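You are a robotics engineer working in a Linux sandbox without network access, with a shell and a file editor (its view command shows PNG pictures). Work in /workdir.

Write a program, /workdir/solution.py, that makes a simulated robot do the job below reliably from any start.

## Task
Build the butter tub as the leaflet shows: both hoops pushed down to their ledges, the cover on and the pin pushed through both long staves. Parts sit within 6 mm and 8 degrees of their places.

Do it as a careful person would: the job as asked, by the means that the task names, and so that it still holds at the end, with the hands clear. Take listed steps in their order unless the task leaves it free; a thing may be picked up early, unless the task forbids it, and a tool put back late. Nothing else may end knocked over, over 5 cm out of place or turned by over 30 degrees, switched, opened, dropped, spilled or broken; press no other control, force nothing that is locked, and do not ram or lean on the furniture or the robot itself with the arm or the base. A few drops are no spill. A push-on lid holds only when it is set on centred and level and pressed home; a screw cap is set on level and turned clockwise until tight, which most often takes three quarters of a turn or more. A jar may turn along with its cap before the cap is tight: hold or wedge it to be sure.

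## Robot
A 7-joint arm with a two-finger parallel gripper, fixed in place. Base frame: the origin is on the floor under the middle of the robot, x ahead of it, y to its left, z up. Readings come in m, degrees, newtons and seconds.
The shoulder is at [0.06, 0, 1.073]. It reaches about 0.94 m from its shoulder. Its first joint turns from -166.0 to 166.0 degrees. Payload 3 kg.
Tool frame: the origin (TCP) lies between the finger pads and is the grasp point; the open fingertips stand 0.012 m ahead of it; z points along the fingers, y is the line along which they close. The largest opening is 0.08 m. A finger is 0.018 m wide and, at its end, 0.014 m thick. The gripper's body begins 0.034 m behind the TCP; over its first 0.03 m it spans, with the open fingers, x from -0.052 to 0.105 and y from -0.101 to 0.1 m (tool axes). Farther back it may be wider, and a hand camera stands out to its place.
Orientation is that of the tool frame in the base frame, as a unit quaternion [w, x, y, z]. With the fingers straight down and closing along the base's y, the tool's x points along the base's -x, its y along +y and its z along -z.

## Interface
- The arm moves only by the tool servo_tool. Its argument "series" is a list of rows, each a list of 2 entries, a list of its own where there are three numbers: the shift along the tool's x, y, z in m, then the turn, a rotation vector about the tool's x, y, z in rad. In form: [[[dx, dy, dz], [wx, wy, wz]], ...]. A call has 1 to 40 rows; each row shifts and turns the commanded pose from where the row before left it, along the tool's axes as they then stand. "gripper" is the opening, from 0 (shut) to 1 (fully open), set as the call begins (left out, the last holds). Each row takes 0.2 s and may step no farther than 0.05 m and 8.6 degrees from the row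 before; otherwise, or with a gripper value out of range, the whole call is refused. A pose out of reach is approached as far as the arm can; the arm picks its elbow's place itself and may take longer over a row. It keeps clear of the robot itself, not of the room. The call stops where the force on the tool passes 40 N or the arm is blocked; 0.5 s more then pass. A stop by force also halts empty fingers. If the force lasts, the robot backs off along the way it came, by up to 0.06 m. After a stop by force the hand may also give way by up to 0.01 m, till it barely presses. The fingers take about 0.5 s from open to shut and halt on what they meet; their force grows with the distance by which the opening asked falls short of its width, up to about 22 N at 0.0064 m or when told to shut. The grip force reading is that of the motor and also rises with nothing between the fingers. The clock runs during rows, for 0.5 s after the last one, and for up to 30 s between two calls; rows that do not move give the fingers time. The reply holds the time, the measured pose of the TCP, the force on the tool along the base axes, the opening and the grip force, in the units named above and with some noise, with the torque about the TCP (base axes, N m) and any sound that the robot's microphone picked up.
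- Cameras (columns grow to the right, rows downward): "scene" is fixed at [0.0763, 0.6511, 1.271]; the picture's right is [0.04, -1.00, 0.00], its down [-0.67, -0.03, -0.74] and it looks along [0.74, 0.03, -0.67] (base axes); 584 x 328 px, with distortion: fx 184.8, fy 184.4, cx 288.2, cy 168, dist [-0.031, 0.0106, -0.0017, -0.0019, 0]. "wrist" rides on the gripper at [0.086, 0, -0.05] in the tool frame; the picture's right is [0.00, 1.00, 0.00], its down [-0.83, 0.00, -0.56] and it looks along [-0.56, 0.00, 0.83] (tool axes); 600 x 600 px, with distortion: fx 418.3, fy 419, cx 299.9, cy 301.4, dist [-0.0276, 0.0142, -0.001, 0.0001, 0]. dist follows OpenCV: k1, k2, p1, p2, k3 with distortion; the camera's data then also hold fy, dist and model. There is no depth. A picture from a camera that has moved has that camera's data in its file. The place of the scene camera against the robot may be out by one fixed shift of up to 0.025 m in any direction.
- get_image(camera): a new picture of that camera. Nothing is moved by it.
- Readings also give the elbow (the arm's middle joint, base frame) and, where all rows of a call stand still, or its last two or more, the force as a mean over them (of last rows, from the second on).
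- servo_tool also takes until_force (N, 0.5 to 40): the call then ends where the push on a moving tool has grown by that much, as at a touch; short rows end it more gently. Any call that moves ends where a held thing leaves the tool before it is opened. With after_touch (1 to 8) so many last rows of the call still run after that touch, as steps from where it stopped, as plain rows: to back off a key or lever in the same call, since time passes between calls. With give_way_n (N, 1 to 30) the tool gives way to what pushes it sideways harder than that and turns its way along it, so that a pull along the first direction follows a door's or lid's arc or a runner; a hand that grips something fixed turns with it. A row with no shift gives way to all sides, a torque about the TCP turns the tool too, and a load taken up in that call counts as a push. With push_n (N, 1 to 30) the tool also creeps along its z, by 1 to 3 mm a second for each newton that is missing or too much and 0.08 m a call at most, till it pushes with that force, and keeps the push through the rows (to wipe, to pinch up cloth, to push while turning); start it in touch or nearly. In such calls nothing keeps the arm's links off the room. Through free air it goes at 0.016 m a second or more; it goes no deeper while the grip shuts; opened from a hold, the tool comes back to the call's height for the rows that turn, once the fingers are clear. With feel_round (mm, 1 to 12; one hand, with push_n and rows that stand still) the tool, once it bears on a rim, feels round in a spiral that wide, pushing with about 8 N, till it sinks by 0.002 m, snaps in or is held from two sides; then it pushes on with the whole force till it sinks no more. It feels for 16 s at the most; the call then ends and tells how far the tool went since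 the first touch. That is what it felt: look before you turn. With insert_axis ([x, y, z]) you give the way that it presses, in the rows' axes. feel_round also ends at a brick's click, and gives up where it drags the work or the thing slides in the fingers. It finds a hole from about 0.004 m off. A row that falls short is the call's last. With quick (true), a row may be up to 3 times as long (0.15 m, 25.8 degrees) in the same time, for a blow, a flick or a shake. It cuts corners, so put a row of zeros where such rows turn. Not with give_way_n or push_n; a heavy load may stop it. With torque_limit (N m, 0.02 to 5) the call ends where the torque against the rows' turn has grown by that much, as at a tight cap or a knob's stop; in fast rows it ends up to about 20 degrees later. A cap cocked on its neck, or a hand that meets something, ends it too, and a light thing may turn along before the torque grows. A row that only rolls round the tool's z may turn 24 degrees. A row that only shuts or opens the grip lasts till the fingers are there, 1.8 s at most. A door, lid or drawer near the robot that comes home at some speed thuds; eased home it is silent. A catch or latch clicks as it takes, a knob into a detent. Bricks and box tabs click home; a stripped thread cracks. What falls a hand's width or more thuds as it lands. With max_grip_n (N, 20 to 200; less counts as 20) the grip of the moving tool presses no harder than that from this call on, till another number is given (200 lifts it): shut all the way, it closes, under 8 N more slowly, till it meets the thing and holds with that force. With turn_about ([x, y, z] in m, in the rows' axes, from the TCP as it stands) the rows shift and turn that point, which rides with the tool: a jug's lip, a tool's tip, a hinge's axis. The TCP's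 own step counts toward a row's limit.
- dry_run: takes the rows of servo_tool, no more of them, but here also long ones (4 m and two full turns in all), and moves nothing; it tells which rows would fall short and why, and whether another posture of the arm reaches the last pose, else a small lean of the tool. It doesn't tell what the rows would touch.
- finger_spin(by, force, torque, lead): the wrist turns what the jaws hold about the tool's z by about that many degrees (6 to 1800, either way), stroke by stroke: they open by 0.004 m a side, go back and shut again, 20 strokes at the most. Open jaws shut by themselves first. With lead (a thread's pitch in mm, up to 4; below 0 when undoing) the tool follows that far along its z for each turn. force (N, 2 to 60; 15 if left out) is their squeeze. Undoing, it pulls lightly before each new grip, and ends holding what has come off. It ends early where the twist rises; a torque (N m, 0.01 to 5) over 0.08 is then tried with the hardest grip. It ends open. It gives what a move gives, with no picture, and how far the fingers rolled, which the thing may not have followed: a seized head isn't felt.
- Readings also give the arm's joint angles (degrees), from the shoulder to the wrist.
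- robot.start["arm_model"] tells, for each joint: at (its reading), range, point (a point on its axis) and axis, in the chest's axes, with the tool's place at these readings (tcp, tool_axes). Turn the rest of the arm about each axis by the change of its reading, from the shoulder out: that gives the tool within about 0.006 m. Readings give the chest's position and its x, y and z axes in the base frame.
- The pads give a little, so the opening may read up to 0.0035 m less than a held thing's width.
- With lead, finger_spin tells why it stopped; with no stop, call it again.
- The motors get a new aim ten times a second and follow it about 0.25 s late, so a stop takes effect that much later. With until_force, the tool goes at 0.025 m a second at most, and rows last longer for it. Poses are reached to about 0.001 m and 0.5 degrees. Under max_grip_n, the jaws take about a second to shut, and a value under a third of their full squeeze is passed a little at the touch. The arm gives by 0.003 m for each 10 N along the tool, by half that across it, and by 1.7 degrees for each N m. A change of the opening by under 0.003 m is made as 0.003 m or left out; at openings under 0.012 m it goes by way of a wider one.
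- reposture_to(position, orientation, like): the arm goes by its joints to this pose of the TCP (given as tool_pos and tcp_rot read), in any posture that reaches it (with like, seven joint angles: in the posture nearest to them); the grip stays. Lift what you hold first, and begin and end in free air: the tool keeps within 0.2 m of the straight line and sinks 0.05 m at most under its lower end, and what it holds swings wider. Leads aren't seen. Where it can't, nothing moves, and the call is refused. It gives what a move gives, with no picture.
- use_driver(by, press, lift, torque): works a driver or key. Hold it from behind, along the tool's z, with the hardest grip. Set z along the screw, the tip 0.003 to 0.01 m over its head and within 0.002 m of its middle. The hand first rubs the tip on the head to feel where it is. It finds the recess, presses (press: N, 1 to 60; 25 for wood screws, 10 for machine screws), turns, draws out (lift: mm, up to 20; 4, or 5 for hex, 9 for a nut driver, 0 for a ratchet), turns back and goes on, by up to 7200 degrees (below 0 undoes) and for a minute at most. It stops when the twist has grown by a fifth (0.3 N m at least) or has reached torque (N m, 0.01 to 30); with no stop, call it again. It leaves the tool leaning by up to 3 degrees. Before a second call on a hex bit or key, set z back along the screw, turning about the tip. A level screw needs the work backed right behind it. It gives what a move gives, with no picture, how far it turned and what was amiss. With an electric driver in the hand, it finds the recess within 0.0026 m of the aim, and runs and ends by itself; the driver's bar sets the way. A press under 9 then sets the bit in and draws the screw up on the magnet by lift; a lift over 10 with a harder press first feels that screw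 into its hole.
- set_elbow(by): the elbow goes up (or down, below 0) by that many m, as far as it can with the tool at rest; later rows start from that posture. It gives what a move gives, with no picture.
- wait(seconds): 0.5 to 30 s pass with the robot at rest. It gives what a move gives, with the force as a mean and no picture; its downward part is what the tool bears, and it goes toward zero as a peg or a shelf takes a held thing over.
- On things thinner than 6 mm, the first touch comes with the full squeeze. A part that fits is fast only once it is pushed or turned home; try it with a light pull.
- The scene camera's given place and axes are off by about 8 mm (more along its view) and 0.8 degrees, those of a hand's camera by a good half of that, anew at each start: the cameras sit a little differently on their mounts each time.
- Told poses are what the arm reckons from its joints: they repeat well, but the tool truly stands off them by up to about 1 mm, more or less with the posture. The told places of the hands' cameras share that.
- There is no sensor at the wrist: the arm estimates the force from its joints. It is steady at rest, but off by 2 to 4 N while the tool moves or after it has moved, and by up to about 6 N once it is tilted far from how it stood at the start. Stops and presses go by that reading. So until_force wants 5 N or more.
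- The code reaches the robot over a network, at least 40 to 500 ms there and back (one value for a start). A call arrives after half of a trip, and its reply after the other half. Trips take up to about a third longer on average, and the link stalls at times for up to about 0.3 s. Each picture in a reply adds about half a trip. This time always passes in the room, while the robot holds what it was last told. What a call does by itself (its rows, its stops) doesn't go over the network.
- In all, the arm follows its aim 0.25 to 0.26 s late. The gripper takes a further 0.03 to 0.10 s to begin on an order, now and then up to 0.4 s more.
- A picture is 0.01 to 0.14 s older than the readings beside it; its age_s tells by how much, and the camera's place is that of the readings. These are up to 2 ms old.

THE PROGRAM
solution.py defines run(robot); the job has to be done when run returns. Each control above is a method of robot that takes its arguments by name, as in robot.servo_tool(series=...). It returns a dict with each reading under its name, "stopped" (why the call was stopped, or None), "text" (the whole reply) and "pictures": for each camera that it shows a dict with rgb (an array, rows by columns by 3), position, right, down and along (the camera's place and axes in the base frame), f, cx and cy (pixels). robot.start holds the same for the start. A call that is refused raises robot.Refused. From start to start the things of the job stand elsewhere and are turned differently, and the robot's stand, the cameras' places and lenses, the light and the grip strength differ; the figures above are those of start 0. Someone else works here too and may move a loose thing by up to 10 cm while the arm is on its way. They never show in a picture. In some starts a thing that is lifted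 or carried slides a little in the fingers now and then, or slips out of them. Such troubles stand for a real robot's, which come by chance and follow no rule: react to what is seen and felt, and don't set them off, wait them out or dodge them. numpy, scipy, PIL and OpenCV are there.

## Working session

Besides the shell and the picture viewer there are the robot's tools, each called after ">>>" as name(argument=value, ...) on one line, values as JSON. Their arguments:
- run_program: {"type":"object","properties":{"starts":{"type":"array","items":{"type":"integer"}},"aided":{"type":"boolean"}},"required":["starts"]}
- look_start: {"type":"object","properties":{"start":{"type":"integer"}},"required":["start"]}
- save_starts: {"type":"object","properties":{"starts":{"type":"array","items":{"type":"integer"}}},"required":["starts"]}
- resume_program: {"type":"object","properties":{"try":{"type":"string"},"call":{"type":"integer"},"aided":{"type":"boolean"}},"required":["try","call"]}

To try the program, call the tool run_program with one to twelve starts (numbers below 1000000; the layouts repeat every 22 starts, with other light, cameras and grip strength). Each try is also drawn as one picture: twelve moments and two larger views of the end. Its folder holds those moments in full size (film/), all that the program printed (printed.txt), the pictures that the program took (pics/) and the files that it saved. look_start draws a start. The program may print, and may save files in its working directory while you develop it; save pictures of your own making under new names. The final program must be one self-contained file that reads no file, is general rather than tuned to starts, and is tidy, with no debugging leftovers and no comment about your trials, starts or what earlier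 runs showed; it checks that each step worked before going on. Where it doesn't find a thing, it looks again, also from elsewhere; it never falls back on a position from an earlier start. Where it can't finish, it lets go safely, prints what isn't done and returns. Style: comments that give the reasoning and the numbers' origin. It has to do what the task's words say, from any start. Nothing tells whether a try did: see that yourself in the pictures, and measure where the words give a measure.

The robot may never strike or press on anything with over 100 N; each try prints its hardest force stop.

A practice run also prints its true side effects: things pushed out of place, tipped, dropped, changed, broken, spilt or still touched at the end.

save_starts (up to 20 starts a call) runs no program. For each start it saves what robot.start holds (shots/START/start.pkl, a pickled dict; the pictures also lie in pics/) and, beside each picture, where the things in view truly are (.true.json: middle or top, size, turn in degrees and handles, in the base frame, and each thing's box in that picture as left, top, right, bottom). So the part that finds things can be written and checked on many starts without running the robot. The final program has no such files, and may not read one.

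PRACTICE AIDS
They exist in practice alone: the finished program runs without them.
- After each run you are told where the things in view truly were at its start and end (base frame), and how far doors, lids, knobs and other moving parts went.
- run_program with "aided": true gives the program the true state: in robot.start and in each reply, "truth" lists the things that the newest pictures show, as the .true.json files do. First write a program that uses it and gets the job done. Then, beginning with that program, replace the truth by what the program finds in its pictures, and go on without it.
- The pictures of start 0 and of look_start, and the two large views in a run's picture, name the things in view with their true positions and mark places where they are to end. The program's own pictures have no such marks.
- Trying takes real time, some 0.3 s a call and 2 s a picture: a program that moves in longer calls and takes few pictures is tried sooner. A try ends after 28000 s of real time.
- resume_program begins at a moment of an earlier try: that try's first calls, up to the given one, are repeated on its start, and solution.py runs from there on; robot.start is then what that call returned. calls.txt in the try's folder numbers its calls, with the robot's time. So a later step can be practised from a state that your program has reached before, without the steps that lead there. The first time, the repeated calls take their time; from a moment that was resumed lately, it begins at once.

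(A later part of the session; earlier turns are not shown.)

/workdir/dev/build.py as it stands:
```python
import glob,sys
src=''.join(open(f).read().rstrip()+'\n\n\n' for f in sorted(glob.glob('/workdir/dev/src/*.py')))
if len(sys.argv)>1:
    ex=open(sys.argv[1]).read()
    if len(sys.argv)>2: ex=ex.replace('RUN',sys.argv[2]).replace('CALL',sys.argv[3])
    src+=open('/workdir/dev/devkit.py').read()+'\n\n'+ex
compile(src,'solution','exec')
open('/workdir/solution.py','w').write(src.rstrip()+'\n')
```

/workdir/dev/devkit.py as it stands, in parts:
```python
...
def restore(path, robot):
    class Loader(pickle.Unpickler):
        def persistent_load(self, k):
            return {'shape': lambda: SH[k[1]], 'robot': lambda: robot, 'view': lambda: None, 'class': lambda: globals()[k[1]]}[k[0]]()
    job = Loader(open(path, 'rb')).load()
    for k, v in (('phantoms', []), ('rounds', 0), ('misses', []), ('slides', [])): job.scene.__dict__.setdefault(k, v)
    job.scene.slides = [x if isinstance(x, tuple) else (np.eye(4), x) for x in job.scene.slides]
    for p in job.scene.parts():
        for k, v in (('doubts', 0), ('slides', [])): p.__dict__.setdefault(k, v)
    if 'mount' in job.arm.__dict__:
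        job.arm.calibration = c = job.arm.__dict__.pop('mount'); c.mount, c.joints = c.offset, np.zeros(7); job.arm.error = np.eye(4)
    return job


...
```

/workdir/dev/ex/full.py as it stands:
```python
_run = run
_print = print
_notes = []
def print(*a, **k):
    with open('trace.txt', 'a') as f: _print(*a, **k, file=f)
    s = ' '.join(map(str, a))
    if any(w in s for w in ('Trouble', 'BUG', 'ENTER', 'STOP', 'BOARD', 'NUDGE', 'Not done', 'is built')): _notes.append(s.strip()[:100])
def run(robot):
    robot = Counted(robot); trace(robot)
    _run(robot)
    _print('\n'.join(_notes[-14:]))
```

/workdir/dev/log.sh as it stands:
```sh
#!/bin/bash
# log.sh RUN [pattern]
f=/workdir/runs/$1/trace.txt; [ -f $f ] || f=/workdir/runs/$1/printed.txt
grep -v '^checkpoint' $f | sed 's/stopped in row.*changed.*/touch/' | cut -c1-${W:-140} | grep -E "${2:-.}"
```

```bash
cd /workdir/dev; W=170 ./log.sh 051_start284 | head -70
```

```text
[677 t1041 c6] MOVE short stave (-52,-40,67) up [-0.03  0.    1.  ] -> None (-320,5,62) c3.3
   update short stave True s0.45 2 [-1.9  0.3 -0.6] [ 0.  -1.9  0.7]
  take w8 at [  4.   8. 121.] way [ 0.  0. -1.] down -1.00 
   glance [-0.2 -0.   0. ]
   feel short 37.7 F [0.5 0.8 1. ] touch
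[697 t1076 c7] Trouble: the fingers did not get hold of the short stave
[697 t1076 c12] MOVE short stave (-49,-38,67) up [0. 0. 1.] -> None (-320,5,62) c5.2
   update short stave True s0.52 2 [-0.5  0.2  0.3] [-0.1  0.2  0.4]
  take w8 at [  4.   8. 121.] way [ 0.  0. -1.] down -1.00 
   glance [-0.1  0.  -0.1]
   feel short 37.6 F [0.8 2.7 0.5] touch
[718 t1113 c13] Trouble: the fingers did not get hold of the short stave
[718 t1113 c21] MOVE short stave (-19,59,67) up [-0.01 -0.    1.  ] -> None (-320,5,62) c1.6
  take w8 at [  4.   0. 111.] way [ 0.  0. -1.] down -1.00 
   glance [-0.1  0.3  0.2]
   held s0.67   [742 t1152 c22] in hand gap 7.5 True [ 0.2 -0.9 -0.4] [0.  0.3 0.4]
   held s0.78   [748 t1164 c23] in hand gap 7.5 True [0.1 0.7 0. ] [-0.1 -0.2 -0. ]
   feel short 0.9 F [2.4 1.4 0.6] touch
   tub True s0.53 [-0.1 -0.1  0. ] [ 0.  -0.   0.1]
   tub True s0.63 [-0. -0.  0.] [-0. -0. -0.]
  TUB doubt [] 0:0.72(-1.2,1.3) 1:0.82(-1.3,0.7) 2:0.87(-0.6,0.8) 4:0.72(-1.5,-0.3) 5:0.61(-1.5,0.8)
   update light hoop True s0.66 6 [-0.1  0.  -0. ] [ 0.  -0.1 -0. ]
   update short stave True s0.73 4 [ 0.5 -0.  -0.5] [0.1 0.2 0.2]
   update pin True s0.65 6 [ 0.7 -0.5  0.2] [-0.1 -0.2 -0.7]
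   update short stave False s0.74 6 [0. 0. 0.] [0. 0. 0.]
   update short stave True s0.48 6 [ 0.3 -0.2  0.3] [-0.1  0.1  0.4]
[775 t1198 c28] SEARCH 7 missing {} strays 0 UNSEEN [] UNTRUE []
[775 t1198 c28] MOVE short stave (-33,-27,88) up [-0.  0.  1.] -> None (-375,5,63) c2.3
   update short stave True s0.64 3 [-0.   0.2  0.2] [ 0. -0.  0.]
  take w8 at [  4.   0. 121.] way [ 0.    0.21 -0.98] down -0.98 
   glance [ 0.1 -0.1 -0.1]
   held s0.65   [788 t1219 c29] in hand gap 7.1 True [-0.1 -0.4 -0.1] [-0.1  0.3 -0.1]
   held s0.72   [793 t1227 c30] in hand gap 7.1 True [-1.2 -0.3 -0.2] [-0.1  0.3 -0.2]
[796 t1235 c31] MOVE short stave (-320,5,63) up [ 0. -0.  1.] -> 3 (-19,59,67) c0.5
   update short stave True s0.65 2 [-0.2 -0.4 -0.1] [ 0.  -0.1 -0.3]
  take w8 at [  4.   0. 111.] way [ 0.  0. -1.] down -1.00 
   glance [ 0.2 -0.1 -0.1]
   held s0.80   [817 t1264 c31] in hand gap 7.5 True [ 0.7 -0.2 -0.1] [-0.  -0.3  0.5]
   held s0.64   [822 t1273 c32] in hand gap 7.5 True [ 0.1 -0.8  0.1] [-0.1  0.   0. ]
   tub True s0.58 [-0.   0.1  0. ] [-0. -0. -0.]
   feel short 4.1 F [-0.7  2.   0.4] touch
   tub True s0.59 [0.1 0.1 0. ] [-0. -0.  0.]
   tub True s0.62 [-0.  0.  0.] [-0. -0. -0.]
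  TUB doubt [] 0:0.79(-1.2,1.0) 1:0.61(-1.1,0.2) 2:0.63(-0.3,0.6) 3:0.56(-0.8,0.3) 4:0.58(-1.2,0.1) 5:0.71(-1.4,0.2) 6:0.70(-1.2,0.4)
[834 t1294 c33] MOVE short stave (-375,5,62) up [-0.  0.  1.] -> 9 (53,-40,67) c1.5
   update short stave True s0.58 2 [ 0.4 -0.1 -0.2] [-0.1 -0.1  0.6]
  take w8 at [  4.  -4. 121.] way [ 0.    0.1  -0.99] down -0.99 
   glance [ 0.1 -0.  -0.1]
   held s0.60   [853 t1321 c34] in hand gap 7.0 True [ 0.1  0.3 -4.9] [-0.   0.3  1.6]
   held s0.67   [858 t1330 c35] in hand gap 7.0 True [-0.5  0.8 -0.4] [0.1 0.1 0.2]
   tub True s0.62 [ 0.3 -0.1 -0. ] [ 0.  0. -0.]
   feel short 4.1 F [2.3 1.5 0.2] touch
   tub True s0.54 [-0.3 -0.1  0. ] [ 0.  0. -0.]
   tub True s0.59 [-0.  0.  0.] [ 0.  0. -0.]
  TUB doubt [] 0:0.70(-1.1,1.0) 1:0.36(-0.5,-0.9) 2:0.83(-0.3,-0.1) 3:0.48(-0.8,0.1) 4:0.52(-1.1,-0.4) 5:0.73(-1.3,0.3) 6:0.71(-1.0,0.4) 9:0.73(-1.5,-0.7)
[870 t1350 c37] MOVE short stave (-217,-63,7) up [1.   0.   0.01] -> slide 0 (-138,-78,7) cinf
   update short stave True s0.84 2 [ 0.4 -0.  -0.2] [-0.  -0.4  0.1]
   glance [-0.   0.  -0.1]
   feel short 7.2 F [1.  1.9 1.3] touch
   feel short 4.3 F [-0.8  3.5 13.3] None
   update short stave True s0.80 2 [-0.4  0.4  1.7] [-0.6  0.2 -0.1]
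[892 t1386 c39] MOVE short stave (-140,-77,7) up [1. 0. 0.] -> None (290,-125,7) c3.7
   update short stave True s0.80 2 [-0. -0.  0.] [-0.  0.  0.]
  take w42 at [21.  0. 30.] way [-0.79  0.   -0.62] down -0.79 shallow
   glance [-0.1  0.   0.1]
   held s0.51   [903 t1401 c40] in hand gap 41.0 True [-0.4  0.1  0.2] [0.2 0.3 0.2]
   held s0.67   [908 t1408 c40] in hand gap 41.0 True [ 1.  -0.9  0.3] [-0.1 -0.7 -0.1]
   feel short 4.2 F [-1.5  1.7  2.7] touch
[911 t1417 c41] MOVE short stave (290,-125,7) up [ 1.  0. -0.] -> None (-320,5,62) c2.0
   update short stave True s0.73 2 [-0.2  0.8 -0.1] [0.  0.4 0.1]
```

```bash
cd /workdir/dev; sed -i "s/(('doubts', 0), ('slides', \[\]))/(('doubts', 0), ('stuck', False))/" devkit.py; python build.py ex/full.py
```

```text
(no output)
```

>>> run_program(starts=[286,287,288,289,290,291,292,293], aided=true)

```text
start 286: the program ran to its end; ended at 2235 s after 1528 calls; force stops 2, the hardest at 40 N; side effects: none; picture: runs/052_start286/film.png
truly, at the start (base frame, m): long stave middle [0.381, 0.594, 0.734], turned 12.0 degrees; short stave middle [0.177, 0.463, 0.731], turned -53.0 degrees; short stave middle [0.421, 0.486, 0.754], turned -147.0 degrees; short stave middle [0.349, 0.367, 0.753], turned -148.0 degrees; short stave middle [0.483, 0.135, 0.746], turned 120.0 degrees; long stave middle [0.245, 0.66, 0.727], turned -30.0 degrees; short stave middle [0.477, 0.227, 0.736], turned 48.0 degrees; short stave middle [0.402, 0.523, 0.792], turned -112.0 degrees; short stave middle [0.457, 0.205, 0.753], turned 139.0 degrees; short stave middle [0.5, 0.316, 0.792], turned -115.0 degrees; light hoop middle [0.735, 0.148, 0.738], turned -45.0 degrees; dark hoop middle [0.756,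 -0.138, 0.738], turned -125.0 degrees; tub cover middle [0.897, 0.042, 0.746], turned -67.0 degrees; locking pin middle [0.575, 0.455, 0.733], turned -128.0 degrees
truly, at the end (base frame, m): long stave middle [0.551, 0.302, 0.825], turned 134.0 degrees; short stave middle [0.565, 0.203, 0.798], turned -117.0 degrees; short stave middle [0.533, 0.268, 0.797], turned 170.0 degrees; short stave middle [0.539, 0.23, 0.797], turned -153.0 degrees; long stave middle [0.636, 0.214, 0.825], turned -46.0 degrees; short stave middle [0.586, 0.319, 0.797], turned 97.0 degrees; light hoop middle [0.593, 0.259, 0.797], turned 54.0 degrees; dark hoop middle [0.593, 0.259, 0.84], turned 69.0 degrees; tub cover middle [0.593, 0.258, 0.869], turned -46.0 degrees; locking pin middle [0.597, 0.254, 0.892], turned -46.0 degrees; tub bottom middle [0.594, 0.257, 0.744], turned -45.0 degrees; stave board middle [0.559, 0.22, 0.736], turned -45.0 degrees; butter tub leaflet middle [0.854, 0.367, 0.853], turned -44.0 degrees
[662 t976 c110] ENTER FAILED
[765 t1136 c120] STOP servo_tool [ 1.3  0.7 -0.7] stopped in row 3: the held thing left the tool; th
[790 t1162 c123] Trouble: the short stave slipped out of the fingers
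[1193 t1777 c149] Trouble: the cover was not where it had been seen
[1230 t1834 c154] ENTER FAILED
[1244 t1857 c156] ENTER FAILED
[1260 t1882 c159] ENTER FAILED
[1263 t1884 c159] Trouble: held as it is, the cover cannot be put there
[1278 t1904 c161] Trouble: held as it is, the cover cannot be put there
[1278 t1904 c161] Trouble: held as it is, the cover cannot be put there
[1279 t1907 c161] STOP servo_tool [1.  0.9 2.7] stopped in row 5: the held thing left the tool; the 
[1282 t1915 c161] Trouble: the arm did not get there: stopped in row 5: the held thing left the tool
[1370 t2014 c169] Trouble: no cover can be taken
The tub is built.

start 287: the program ran to its end; ended at 1596 s after 1107 calls; force stops 0; side effects: none; picture: runs/052_start287/film.png
truly, at the start (base frame, m): long stave middle [0.029, 0.752, 0.725], turned -12.0 degrees; short stave middle [0.191, 0.496, 0.736], turned -82.0 degrees; short stave middle [-0.018, 0.654, 0.753], turned 100.0 degrees; short stave middle [0.234, 0.662, 0.736], turned -149.0 degrees; short stave middle [0.089, 0.553, 0.775], turned -16.0 degrees; long stave middle [0.183, 0.736, 0.735], turned -95.0 degrees; short stave middle [0.056, 0.596, 0.784], turned 10.0 degrees; short stave middle [0.012, 0.56, 0.794], turned -45.0 degrees; short stave middle [-0.099, 0.669, 0.732], turned 135.0 degrees; short stave middle [0.271, 0.613, 0.792], turned -123.0 degrees; light hoop middle [0.516, 0.314, 0.738], turned -51.0 degrees; dark hoop middle [0.484, 0.103, 0.738], turned -45.0 degrees; tub cover middle [0.612, 0.202, 0.746], turned -45.0 degrees; locking pin middle [0.276, 0.266, 0.737], turned 83.0 degrees; stave board middle [0.311, 0.396, 0.736], turned -45.0 degrees; tub bottom middle [0.346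, 0.431, 0.744], turned -45.0 degrees
truly, at the end (base frame, m): long stave middle [0.303, 0.474, 0.825], turned 135.0 degrees; short stave middle [0.318, 0.376, 0.797], turned -117.0 degrees; short stave middle [0.374, 0.485, 0.797], turned 63.0 degrees; short stave middle [0.286, 0.44, 0.797], turned 171.0 degrees; short stave middle [0.291, 0.403, 0.797], turned -152.0 degrees; long stave middle [0.389, 0.387, 0.825], turned -45.0 degrees; short stave middle [0.401, 0.459, 0.797], turned 28.0 degrees; short stave middle [0.336, 0.491, 0.797], turned 99.0 degrees; light hoop middle [0.346, 0.431, 0.797], turned 8.0 degrees; dark hoop middle [0.346, 0.432, 0.84], turned -1.0 degrees; tub cover middle [0.346, 0.43, 0.869], turned -45.0 degrees; locking pin middle [0.349, 0.426, 0.892], turned -45.0 degrees; tub bottom middle [0.346, 0.43, 0.744], turned -45.0 degrees; stave board middle [0.311, 0.396, 0.736], turned -45.0 degrees; butter tub leaflet middle [0.662, 0.533, 0.853], turned -35.0 degrees
[215 t301 c62] Trouble: the long stave was not where it had been seen
[341 t477 c76] Trouble: the short stave was not where it had been seen
[431 t602 c86] Trouble: the short stave was not where it had been seen
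The tub is built.

start 288: the program ran to its end; ended at 2320 s after 1905 calls; force stops 0; side effects: none; picture: runs/052_start288/film.png
truly, at the start (base frame, m): long stave middle [0.191, 0.665, 0.82], turned -45.0 degrees; short stave middle [0.363, 0.591, 0.736], turned 84.0 degrees; short stave middle [0.046, 0.61, 0.732], turned -37.0 degrees; short stave middle [0.265, 0.449, 0.756], turned 45.0 degrees; short stave middle [0.165, 0.686, 0.792], turned -34.0 degrees; long stave middle [0.13, 0.641, 0.734], turned -6.0 degrees; short stave middle [0.269, 0.724, 0.736], turned -104.0 degrees; short stave middle [0.214, 0.554, 0.792], turned -88.0 degrees; short stave middle [0.209, 0.723, 0.792], turned 76.0 degrees; short stave middle [0.305, 0.478, 0.754], turned 58.0 degrees; light hoop middle [0.571, 0.25, 0.738], turned -22.0 degrees; dark hoop middle [0.617, 0.008, 0.738], turned 95.0 degrees; tub cover middle [0.784, 0.115, 0.746], turned 91.0 degrees; locking pin middle [0.33, 0.292, 0.747], turned -45.0 degrees; tub bottom middle [0.453, 0.396, 0.744], turned -45.0 degrees; stave board middle [0.417, 0.361, 0.736], turned -45.0 degrees
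truly, at the end (base frame, m): long stave middle [0.497, 0.353, 0.825], turned -45.0 degrees; short stave middle [0.399, 0.368, 0.797], turned -152.0 degrees; short stave middle [0.392, 0.405, 0.797], turned 171.0 degrees; short stave middle [0.442, 0.458, 0.797], turned 99.0 degrees; short stave middle [0.164, 0.688, 0.792], turned -27.0 degrees; long stave middle [0.408, 0.44, 0.825], turned 135.0 degrees; short stave middle [0.462, 0.336, 0.797], turned -81.0 degrees; short stave middle [0.48, 0.453, 0.797], turned 64.0 degrees; short stave middle [0.514, 0.387, 0.797], turned -9.0 degrees; short stave middle [0.508, 0.426, 0.797], turned 27.0 degrees; light hoop middle [0.572, 0.251, 0.738], turned -22.0 degrees; dark hoop middle [0.619, 0.009, 0.738], turned 95.0 degrees; tub cover middle [0.786, 0.116, 0.745], turned 91.0 degrees; locking pin middle [0.331, 0.293, 0.747], turned -45.0 degrees; tub bottom middle [0.453, 0.397, 0.744], turned -45.0 degrees; stave board middle [0.418, 0.362, 0.736], turned -45.0 degrees
[423 t549 c86] STOP reposture_to [ 0.4 -0.1  2.4] the held thing left the tool; the commanded pose i
[449 t574 c90] Trouble: the short stave slipped out of the fingers
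[604 t802 c116] Trouble: the short stave was not where it had been seen
[1108 t1494 c168] Trouble: no short stave can be taken
[1193 t1581 c175] Trouble: no short stave can be taken
[1281 t1667 c182] Trouble: no short stave can be taken
[1369 t1761 c190] Trouble: no short stave can be taken
[1462 t1863 c196] Trouble: no short stave can be taken
[1550 t1951 c204] Trouble: no short stave can be taken
[1639 t2045 c212] Trouble: no short stave can be taken
[1727 t2136 c219] Trouble: no short stave can be taken
[1813 t2224 c227] Trouble: no short stave can be taken
[1905 t2320 c233] Trouble: no short stave can be taken
Not done: the staves, putting the light hoop on, pushing the light hoop down, putting the dark hoop

start 289: the program ran to its end; ended at 1476 s after 1076 calls; force stops 0; side effects: none; picture: runs/052_start289/film.png
truly, at the start (base frame, m): long stave middle [0.12, 0.554, 0.728], turned -74.0 degrees; short stave middle [0.595, 0.145, 0.736], turned 82.0 degrees; short stave middle [0.556, 0.49, 0.736], turned -47.0 degrees; short stave middle [0.513, 0.538, 0.792], turned -118.0 degrees; short stave middle [0.318, 0.474, 0.755], turned 45.0 degrees; long stave middle [0.235, 0.499, 0.756], turned 88.0 degrees; short stave middle [0.357, 0.427, 0.754], turned -139.0 degrees; short stave middle [0.508, 0.397, 0.792], turned -92.0 degrees; short stave middle [0.421, 0.642, 0.736], turned -131.0 degrees; short stave middle [0.28, 0.642, 0.73], turned -35.0 degrees; light hoop middle [0.735, 0.219, 0.738], turned -45.0 degrees; dark hoop middle [0.736, -0.01, 0.738], turned 34.0 degrees; tub cover middle [0.931, 0.09, 0.746], turned 139.0 degrees; locking pin middle [0.471, 0.222, 0.747], turned -45.0 degrees; stave board middle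 [0.559, 0.29, 0.736], turned -45.0 degrees; tub bottom middle [0.594, 0.325, 0.744], turned -45.0 degrees
truly, at the end (base frame, m): long stave middle [0.637, 0.282, 0.825], turned -45.0 degrees; short stave middle [0.533, 0.335, 0.797], turned 171.0 degrees; short stave middle [0.584, 0.386, 0.797], turned 99.0 degrees; long stave middle [0.55, 0.369, 0.825], turned 135.0 degrees; short stave middle [0.539, 0.297, 0.797], turned -153.0 degrees; short stave middle [0.566, 0.271, 0.797], turned -117.0 degrees; light hoop middle [0.593, 0.326, 0.797], turned 90.0 degrees; dark hoop middle [0.593, 0.327, 0.84], turned -114.0 degrees; tub cover middle [0.593, 0.327, 0.869], turned -45.0 degrees; locking pin middle [0.596, 0.322, 0.892], turned -45.0 degrees; tub bottom middle [0.594, 0.325, 0.744], turned -45.0 degrees; stave board middle [0.559, 0.29, 0.736], turned -45.0 degrees
[670 t928 c93] Trouble: the short stave was not where it had been seen
[959 t1333 c113] Trouble: the cover was not where it had been seen
The tub is built.

start 290: the program ran to its end; ended at 1893 s after 1230 calls; force stops 0; side effects: none; picture: runs/052_start290/film.png
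truly, at the start (base frame, m): long stave middle [0.432, 0.503, 0.751], turned 45.0 degrees; short stave middle [0.093, 0.629, 0.731], turned 71.0 degrees; short stave middle [0.439, 0.597, 0.735], turned 45.0 degrees; short stave middle [0.378, 0.387, 0.736], turned 26.0 degrees; short stave middle [0.107, 0.545, 0.729], turned -63.0 degrees; long stave middle [0.117, 0.683, 0.727], turned -1.0 degrees; short stave middle [0.348, 0.677, 0.733], turned 45.0 degrees; short stave middle [0.29, 0.633, 0.75], turned -145.0 degrees; short stave middle [0.318, 0.488, 0.758], turned -135.0 degrees; short stave middle [0.24, 0.503, 0.792], turned -92.0 degrees; light hoop middle [0.695, 0.231, 0.738], turned 72.0 degrees; dark hoop middle [0.678, -0.046, 0.738], turned -128.0 degrees; tub cover middle [0.855, 0.095, 0.746], turned -68.0 degrees; locking pin middle [0.401, 0.222, 0.747], turned -45.0 degrees; tub bottom middle [0.523, 0.325, 0.744], turned -45.0 degrees; stave board middle [0.488, 0.29, 0.736], turned -45.0 degrees
truly, at the end (base frame, m): long stave middle [0.566, 0.28, 0.825], turned -46.0 degrees; short stave middle [0.551, 0.379, 0.797], turned 63.0 degrees; short stave middle [0.468, 0.297, 0.797], turned -153.0 degrees; short stave middle [0.494, 0.27, 0.797], turned -117.0 degrees; long stave middle [0.479, 0.368, 0.825], turned 135.0 degrees; short stave middle [0.462, 0.334, 0.797], turned 171.0 degrees; short stave middle [0.513, 0.385, 0.797], turned 99.0 degrees; light hoop middle [0.523, 0.324, 0.797], turned 12.0 degrees; dark hoop middle [0.524, 0.325, 0.84], turned -80.0 degrees; tub cover middle [0.524, 0.324, 0.869], turned 134.0 degrees; locking pin middle [0.527, 0.321, 0.892], turned -46.0 degrees; tub bottom middle [0.523, 0.325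, 0.744], turned -45.0 degrees; stave board middle [0.487, 0.289, 0.736], turned -45.0 degrees; butter tub leaflet middle [0.848, 0.367, 0.853], turned -45.0 degrees
[320 t496 c64] STOP reposture_to [ 3.3 -3.3  1.1] the held thing left the tool; the commanded pose i
[345 t524 c67] Trouble: the short stave slipped out of the fingers
[557 t855 c85] STOP servo_tool [ 1.1 -0.1  1.1] stopped in row 24: the held thing left the tool; the
[605 t920 c91] Trouble: seen closely, the short stave cannot be taken as planned
[642 t972 c95] Trouble: the short stave was not where it had been seen
BOARD moved [ 0.2 -1.5  0. ] [-0. -0.  0.]
[735 t1109 c106] Trouble: the short stave was not where it had been seen
The tub is built.

start 291: the program ran to its end; ended at 1916 s after 1338 calls; force stops 0; side effects: none; picture: runs/052_start291/film.png
truly, at the start (base frame, m): long stave middle [0.202, 0.815, 0.725], turned -45.0 degrees; short stave middle [0.444, 0.377, 0.736], turned -91.0 degrees; short stave middle [0.546, 0.587, 0.736], turned 102.0 degrees; short stave middle [0.552, 0.26, 0.736], turned -97.0 degrees; short stave middle [0.186, 0.677, 0.736], turned 135.0 degrees; long stave middle [0.395, 0.569, 0.759], turned 163.0 degrees; short stave middle [0.308, 0.571, 0.792], turned -71.0 degrees; short stave middle [0.403, 0.445, 0.752], turned -41.0 degrees; short stave middle [0.294, 0.715, 0.759], turned -138.0 degrees; short stave middle [0.403, 0.731, 0.736], turned -118.0 degrees; light hoop middle [0.753, 0.347, 0.738], turned -135.0 degrees; dark hoop middle [0.623, 0.137, 0.738], turned 132.0 degrees; tub cover middle [0.825, 0.083, 0.745], turned 105.0 degrees; locking pin middle [0.436, 0.328, 0.747], turned -45.0 degrees; stave board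 middle [0.523, 0.396, 0.736], turned -45.0 degrees; tub bottom middle [0.559, 0.431, 0.744], turned -45.0 degrees
truly, at the end (base frame, m): long stave middle [0.515, 0.474, 0.825], turned 135.0 degrees; short stave middle [0.504, 0.403, 0.797], turned -153.0 degrees; short stave middle [0.498, 0.44, 0.797], turned 172.0 degrees; long stave middle [0.601, 0.387, 0.825], turned -45.0 degrees; short stave middle [0.53, 0.376, 0.797], turned -117.0 degrees; short stave middle [0.586, 0.485, 0.797], turned 63.0 degrees; light hoop middle [0.558, 0.431, 0.797], turned -30.0 degrees; dark hoop middle [0.558, 0.432, 0.84], turned -7.0 degrees; tub cover middle [0.557, 0.431, 0.869], turned 136.0 degrees; locking pin middle [0.561, 0.427, 0.892], turned -45.0 degrees; stave board middle [0.523, 0.396, 0.736], turned -45.0 degrees; tub bottom middle [0.558, 0.431, 0.744], turned -45.0 degrees
[90 t95 c51] MOVE short stave (-120,-100,22) up [0.74 0.67 0.08] -> NUDGE (-120,-120,22) cinf
[128 t177 c55] MOVE short stave (-118,-115,22) up [0.75 0.66 0.09] -> NUDGE (-118,-135,22) cinf
[593 t839 c99] Trouble: seen closely, the short stave cannot be taken as planned
[593 t839 c100] MOVE short stave (-118,-128,18) up [0.67 0.74 0.  ] -> NUDGE (-103,-114,18) cinf
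[844 t1226 c132] MOVE short stave (-103,-115,18) up [ 0.66  0.75 -0.  ] -> NUDGE (-103,-95,18) cinf
[877 t1262 c136] Trouble: the short stave was not where it had been seen
[962 t1388 c147] Trouble: held as it is, the short stave cannot be put there
[1245 t1798 c162] STOP reposture_to [-0.3 -1.2  0.5] the held thing left the tool; the commanded pos
[1270 t1825 c174] Trouble: the pin slipped out of the fingers
The tub is built.

start 292: the program ran to its end; ended at 1779 s after 1325 calls; force stops 0; side effects: none; picture: runs/052_start292/film.png
truly, at the start (base frame, m): long stave middle [0.174, 0.573, 0.74], turned 131.0 degrees; short stave middle [0.389, 0.339, 0.792], turned -45.0 degrees; short stave middle [0.348, 0.469, 0.75], turned -18.0 degrees; short stave middle [0.45, 0.323, 0.736], turned -95.0 degrees; short stave middle [0.201, 0.644, 0.727], turned 141.0 degrees; long stave middle [0.375, 0.639, 0.735], turned -145.0 degrees; short stave middle [0.376, 0.426, 0.75], turned 165.0 degrees; short stave middle [0.347, 0.557, 0.759], turned 56.0 degrees; short stave middle [0.564, 0.466, 0.736], turned -158.0 degrees; short stave middle [0.166, 0.549, 0.727], turned -49.0 degrees; light hoop middle [0.778, 0.221, 0.738], turned -132.0 degrees; dark hoop middle [0.703, 0.006, 0.738], turned 120.0 degrees; tub cover middle [0.875, 0.106, 0.746], turned 130.0 degrees; locking pin middle [0.551, 0.199, 0.738], turned 150.0 degrees; stave board middle [0.559, 0.29, 0.736], turned -45.0 degrees; tub bottom middle [0.594, 0.325, 0.744], turned -45.0 degrees
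truly, at the end (base frame, m): long stave middle [0.637, 0.282, 0.825], turned -45.0 degrees; short stave middle [0.603, 0.265, 0.797], turned -81.0 degrees; short stave middle [0.533, 0.335, 0.797], turned 172.0 degrees; long stave middle [0.55, 0.369, 0.825], turned 135.0 degrees; short stave middle [0.539, 0.298, 0.797], turned -153.0 degrees; short stave middle [0.565, 0.271, 0.797], turned -117.0 degrees; light hoop middle [0.594, 0.327, 0.797], turned 32.0 degrees; dark hoop middle [0.594, 0.327, 0.84], turned 153.0 degrees; tub cover middle [0.593, 0.326, 0.869], turned -44.0 degrees; locking pin middle [0.596, 0.322, 0.892], turned -45.0 degrees; tub bottom middle [0.594, 0.326, 0.744], turned -45.0 degrees; stave board middle [0.559, 0.29, 0.736], turned -45.0 degrees
[125 t163 c55] Trouble: seen closely, the short stave cannot be taken as planned
[381 t516 c82] Trouble: the short stave seems to have moved
[475 t632 c93] Trouble: the short stave was not where it had been seen
[502 t667 c97] STOP servo_tool [-0.3  0.7  1. ] stopped in row 14: the held thing left the tool; the
[503 t669 c97] ENTER FAILED
[534 t701 c99] Trouble: the short stave slipped out of the fingers
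[642 t857 c111] STOP servo_tool [-0.6 -0.3 -1. ] stopped in row 1: the held thing left the tool; the
[668 t882 c113] Trouble: the short stave slipped out of the fingers
[1084 t1473 c146] STOP reposture_to [-0.3 -1.3  0. ] the held thing left the tool; the commanded pos
[1114 t1511 c149] Trouble: the cover slipped out of the fingers
[1226 t1661 c158] STOP servo_tool [0.3 0.8 0.4] stopped in row 4: the held thing left the tool; the 
[1227 t1662 c158] STOP servo_tool [-1.7  0.5 -2. ] stopped in row 2: the held thing left the tool; t
[1253 t1691 c165] Trouble: the pin slipped out of the fingers
The tub is built.

start 293: the program ran to its end; ended at 1941 s after 1399 calls; force stops 0; side effects: none; picture: runs/052_start293/film.png
truly, at the start (base frame, m): long stave middle [0.231, 0.794, 0.733], turned -30.0 degrees; short stave middle [0.36, 0.587, 0.758], turned -135.0 degrees; short stave middle [0.171, 0.705, 0.736], turned 20.0 degrees; short stave middle [0.441, 0.536, 0.736], turned -11.0 degrees; short stave middle [0.24, 0.559, 0.792], turned -45.0 degrees; long stave middle [0.255, 0.721, 0.766], turned -135.0 degrees; short stave middle [0.456, 0.737, 0.727], turned 155.0 degrees; short stave middle [0.395, 0.705, 0.736], turned -77.0 degrees; short stave middle [0.163, 0.636, 0.792], turned -45.0 degrees; short stave middle [0.224, 0.646, 0.751], turned -126.0 degrees; light hoop middle [0.665, 0.361, 0.738], turned -45.0 degrees; dark hoop middle [0.719, 0.07, 0.738], turned 30.0 degrees; tub cover middle [0.82, 0.253, 0.746], turned 40.0 degrees; locking pin middle [0.501, 0.287, 0.738], turned 118.0 degrees; stave board middle [0.488, 0.431, 0.736], turned -45.0 degrees; tub bottom middle [0.523, 0.467, 0.744], turned -45.0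 degrees
truly, at the end (base frame, m): long stave middle [0.479, 0.51, 0.825], turned 135.0 degrees; short stave middle [0.462, 0.476, 0.797], turned 171.0 degrees; long stave middle [0.566, 0.423, 0.825], turned -45.0 degrees; short stave middle [0.468, 0.439, 0.797], turned -153.0 degrees; short stave middle [0.495, 0.412, 0.797], turned -117.0 degrees; short stave middle [0.513, 0.527, 0.797], turned 99.0 degrees; light hoop middle [0.523, 0.467, 0.797], turned 0.0 degrees; dark hoop middle [0.523, 0.468, 0.84], turned 61.0 degrees; tub cover middle [0.523, 0.468, 0.869], turned 135.0 degrees; locking pin middle [0.526, 0.462, 0.892], turned -45.0 degrees; stave board middle [0.488, 0.431, 0.736], turned -45.0 degrees; tub bottom middle [0.523, 0.467, 0.744], turned -45.0 degrees
[439 t601 c87] ENTER FAILED
[443 t606 c87] ENTER FAILED
[447 t610 c87] ENTER FAILED
[460 t621 c87] ENTER FAILED
[460 t621 c87] Trouble: the short stave does not go in
[460 t621 c88] Trouble: held as it is, the short stave cannot be put there
[567 t778 c100] MOVE short stave (-338,-85,21) up [0.81 0.58 0.09] -> NUDGE (-228,-81,21) cinf
[795 t1096 c121] Trouble: the short stave was not where it had been seen
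[841 t1159 c125] Trouble: the short stave was not where it had been seen
[896 t1251 c134] STOP servo_tool [-2.4  2.   2.1] stopped in row 4: the held thing left the tool; th
[924 t1279 c137] Trouble: the short stave slipped out of the fingers
[942 t1305 c138] STOP servo_tool [-3.5  2.3  0.9] stopped in row 1: the held thing left the tool; th
[967 t1330 c141] Trouble: the short stave slipped out of the fingers
The tub is built.
```

```bash
cd /workdir/dev && ls && W=220 ./log.sh 052_start288 'SEARCH|MOVE|Trouble|GIVING' | tail -40
```

```text
D1.npy
ba.py
build.py
cal.py
cov.py
cov1.txt
cov1b.txt
cov2.txt
devkit.py
e1.py
ed.py
ex
explib.py
gfit.py
kin.py
lib.py
log.sh
m1.py
m2.py
m3.py
m4.py
m5.py
meas.py
mont.py
o1.txt
o2.txt
pinreg.py
r1.pkl
r2.pkl
ref.py
reg.py
reg_base.txt
src
st.py
stave.pkl
t.py
t2.py
t3.py
t4.py
t5.py
t6.py
tr.py
tub.pkl
v.py
[1462 t1863 c196] SEARCH 7 missing {'long stave': -1, 'short stave': 1} strays 1 UNSEEN [('short stave', [-410.0, 2.0, 62.0], 0)] UNTRUE []
[1462 t1863 c196] Trouble: no short stave can be taken
[1528 t1926 c202] SEARCH 22 missing {'long stave': -1, 'short stave': 1} strays 7 UNSEEN [('short stave', [-410.0, 2.0, 62.0], 0), ('address label', [710.0, 80.0, 65.0], 0), ('pasta box', [700.0, -60.0, 20.0], 0), ('wrap
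[1550 t1951 c204] SEARCH 7 missing {'long stave': -1, 'short stave': 1} strays 6 UNSEEN [('short stave', [-410.0, 2.0, 62.0], 0)] UNTRUE []
[1550 t1951 c204] Trouble: no short stave can be taken
[1615 t2018 c209] SEARCH 20 missing {'long stave': -1, 'short stave': 1} strays 7 UNSEEN [('short stave', [-410.0, 2.0, 62.0], 0), ('address label', [710.0, 80.0, 65.0], 0), ('pasta box', [700.0, -60.0, 20.0], 0), ('wrap
[1639 t2045 c212] SEARCH 7 missing {'long stave': -1, 'short stave': 1} strays 6 UNSEEN [('short stave', [-410.0, 2.0, 62.0], 0)] UNTRUE []
[1639 t2045 c212] Trouble: no short stave can be taken
[1705 t2110 c217] SEARCH 22 missing {'long stave': -1, 'short stave': 1} strays 4 UNSEEN [('short stave', [-410.0, 2.0, 62.0], 0), ('address label', [710.0, 80.0, 65.0], 0), ('label feeder', [710.0, 106.0, 27.0], 0), ('w
[1727 t2136 c219] SEARCH 7 missing {'long stave': -1, 'short stave': 1} strays 4 UNSEEN [('short stave', [-410.0, 2.0, 62.0], 0)] UNTRUE []
[1727 t2136 c219] Trouble: no short stave can be taken
[1792 t2200 c225] SEARCH 21 missing {'long stave': -1, 'short stave': 1} strays 3 UNSEEN [('short stave', [-410.0, 2.0, 62.0], 0), ('address label', [710.0, 80.0, 65.0], 0), ('wrapped cheese', [680.0, -155.0, 10.0], 0), 
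[1813 t2224 c227] SEARCH 7 missing {'long stave': -1, 'short stave': 1} strays 3 UNSEEN [('short stave', [-410.0, 2.0, 62.0], 0)] UNTRUE []
[1813 t2224 c227] Trouble: no short stave can be taken
[1881 t2293 c231] SEARCH 21 missing {'long stave': -1, 'short stave': 1} strays 5 UNSEEN [('short stave', [-410.0, 2.0, 62.0], 0), ('address label', [710.0, 80.0, 65.0], 0), ('pasta box', [700.0, -60.0, 20.0], 0), ('wrap
[1905 t2320 c233] SEARCH 7 missing {'long stave': -1, 'short stave': 1} strays 4 UNSEEN [('short stave', [-410.0, 2.0, 62.0], 0)] UNTRUE []
[1905 t2320 c233] Trouble: no short stave can be taken
GIVING UP (dev)
GIVING UP (dev)
GIVING UP (dev)
GIVING UP (dev)
GIVING UP (dev)
GIVING UP (dev)
GIVING UP (dev)
GIVING UP (dev)
GIVING UP (dev)
GIVING UP (dev)
GIVING UP (dev)
GIVING UP (dev)
GIVING UP (dev)
GIVING UP (dev)
GIVING UP (dev)
GIVING UP (dev)
GIVING UP (dev)
GIVING UP (dev)
GIVING UP (dev)
GIVING UP (dev)
GIVING UP (dev)
GIVING UP (dev)
GIVING UP (dev)
```

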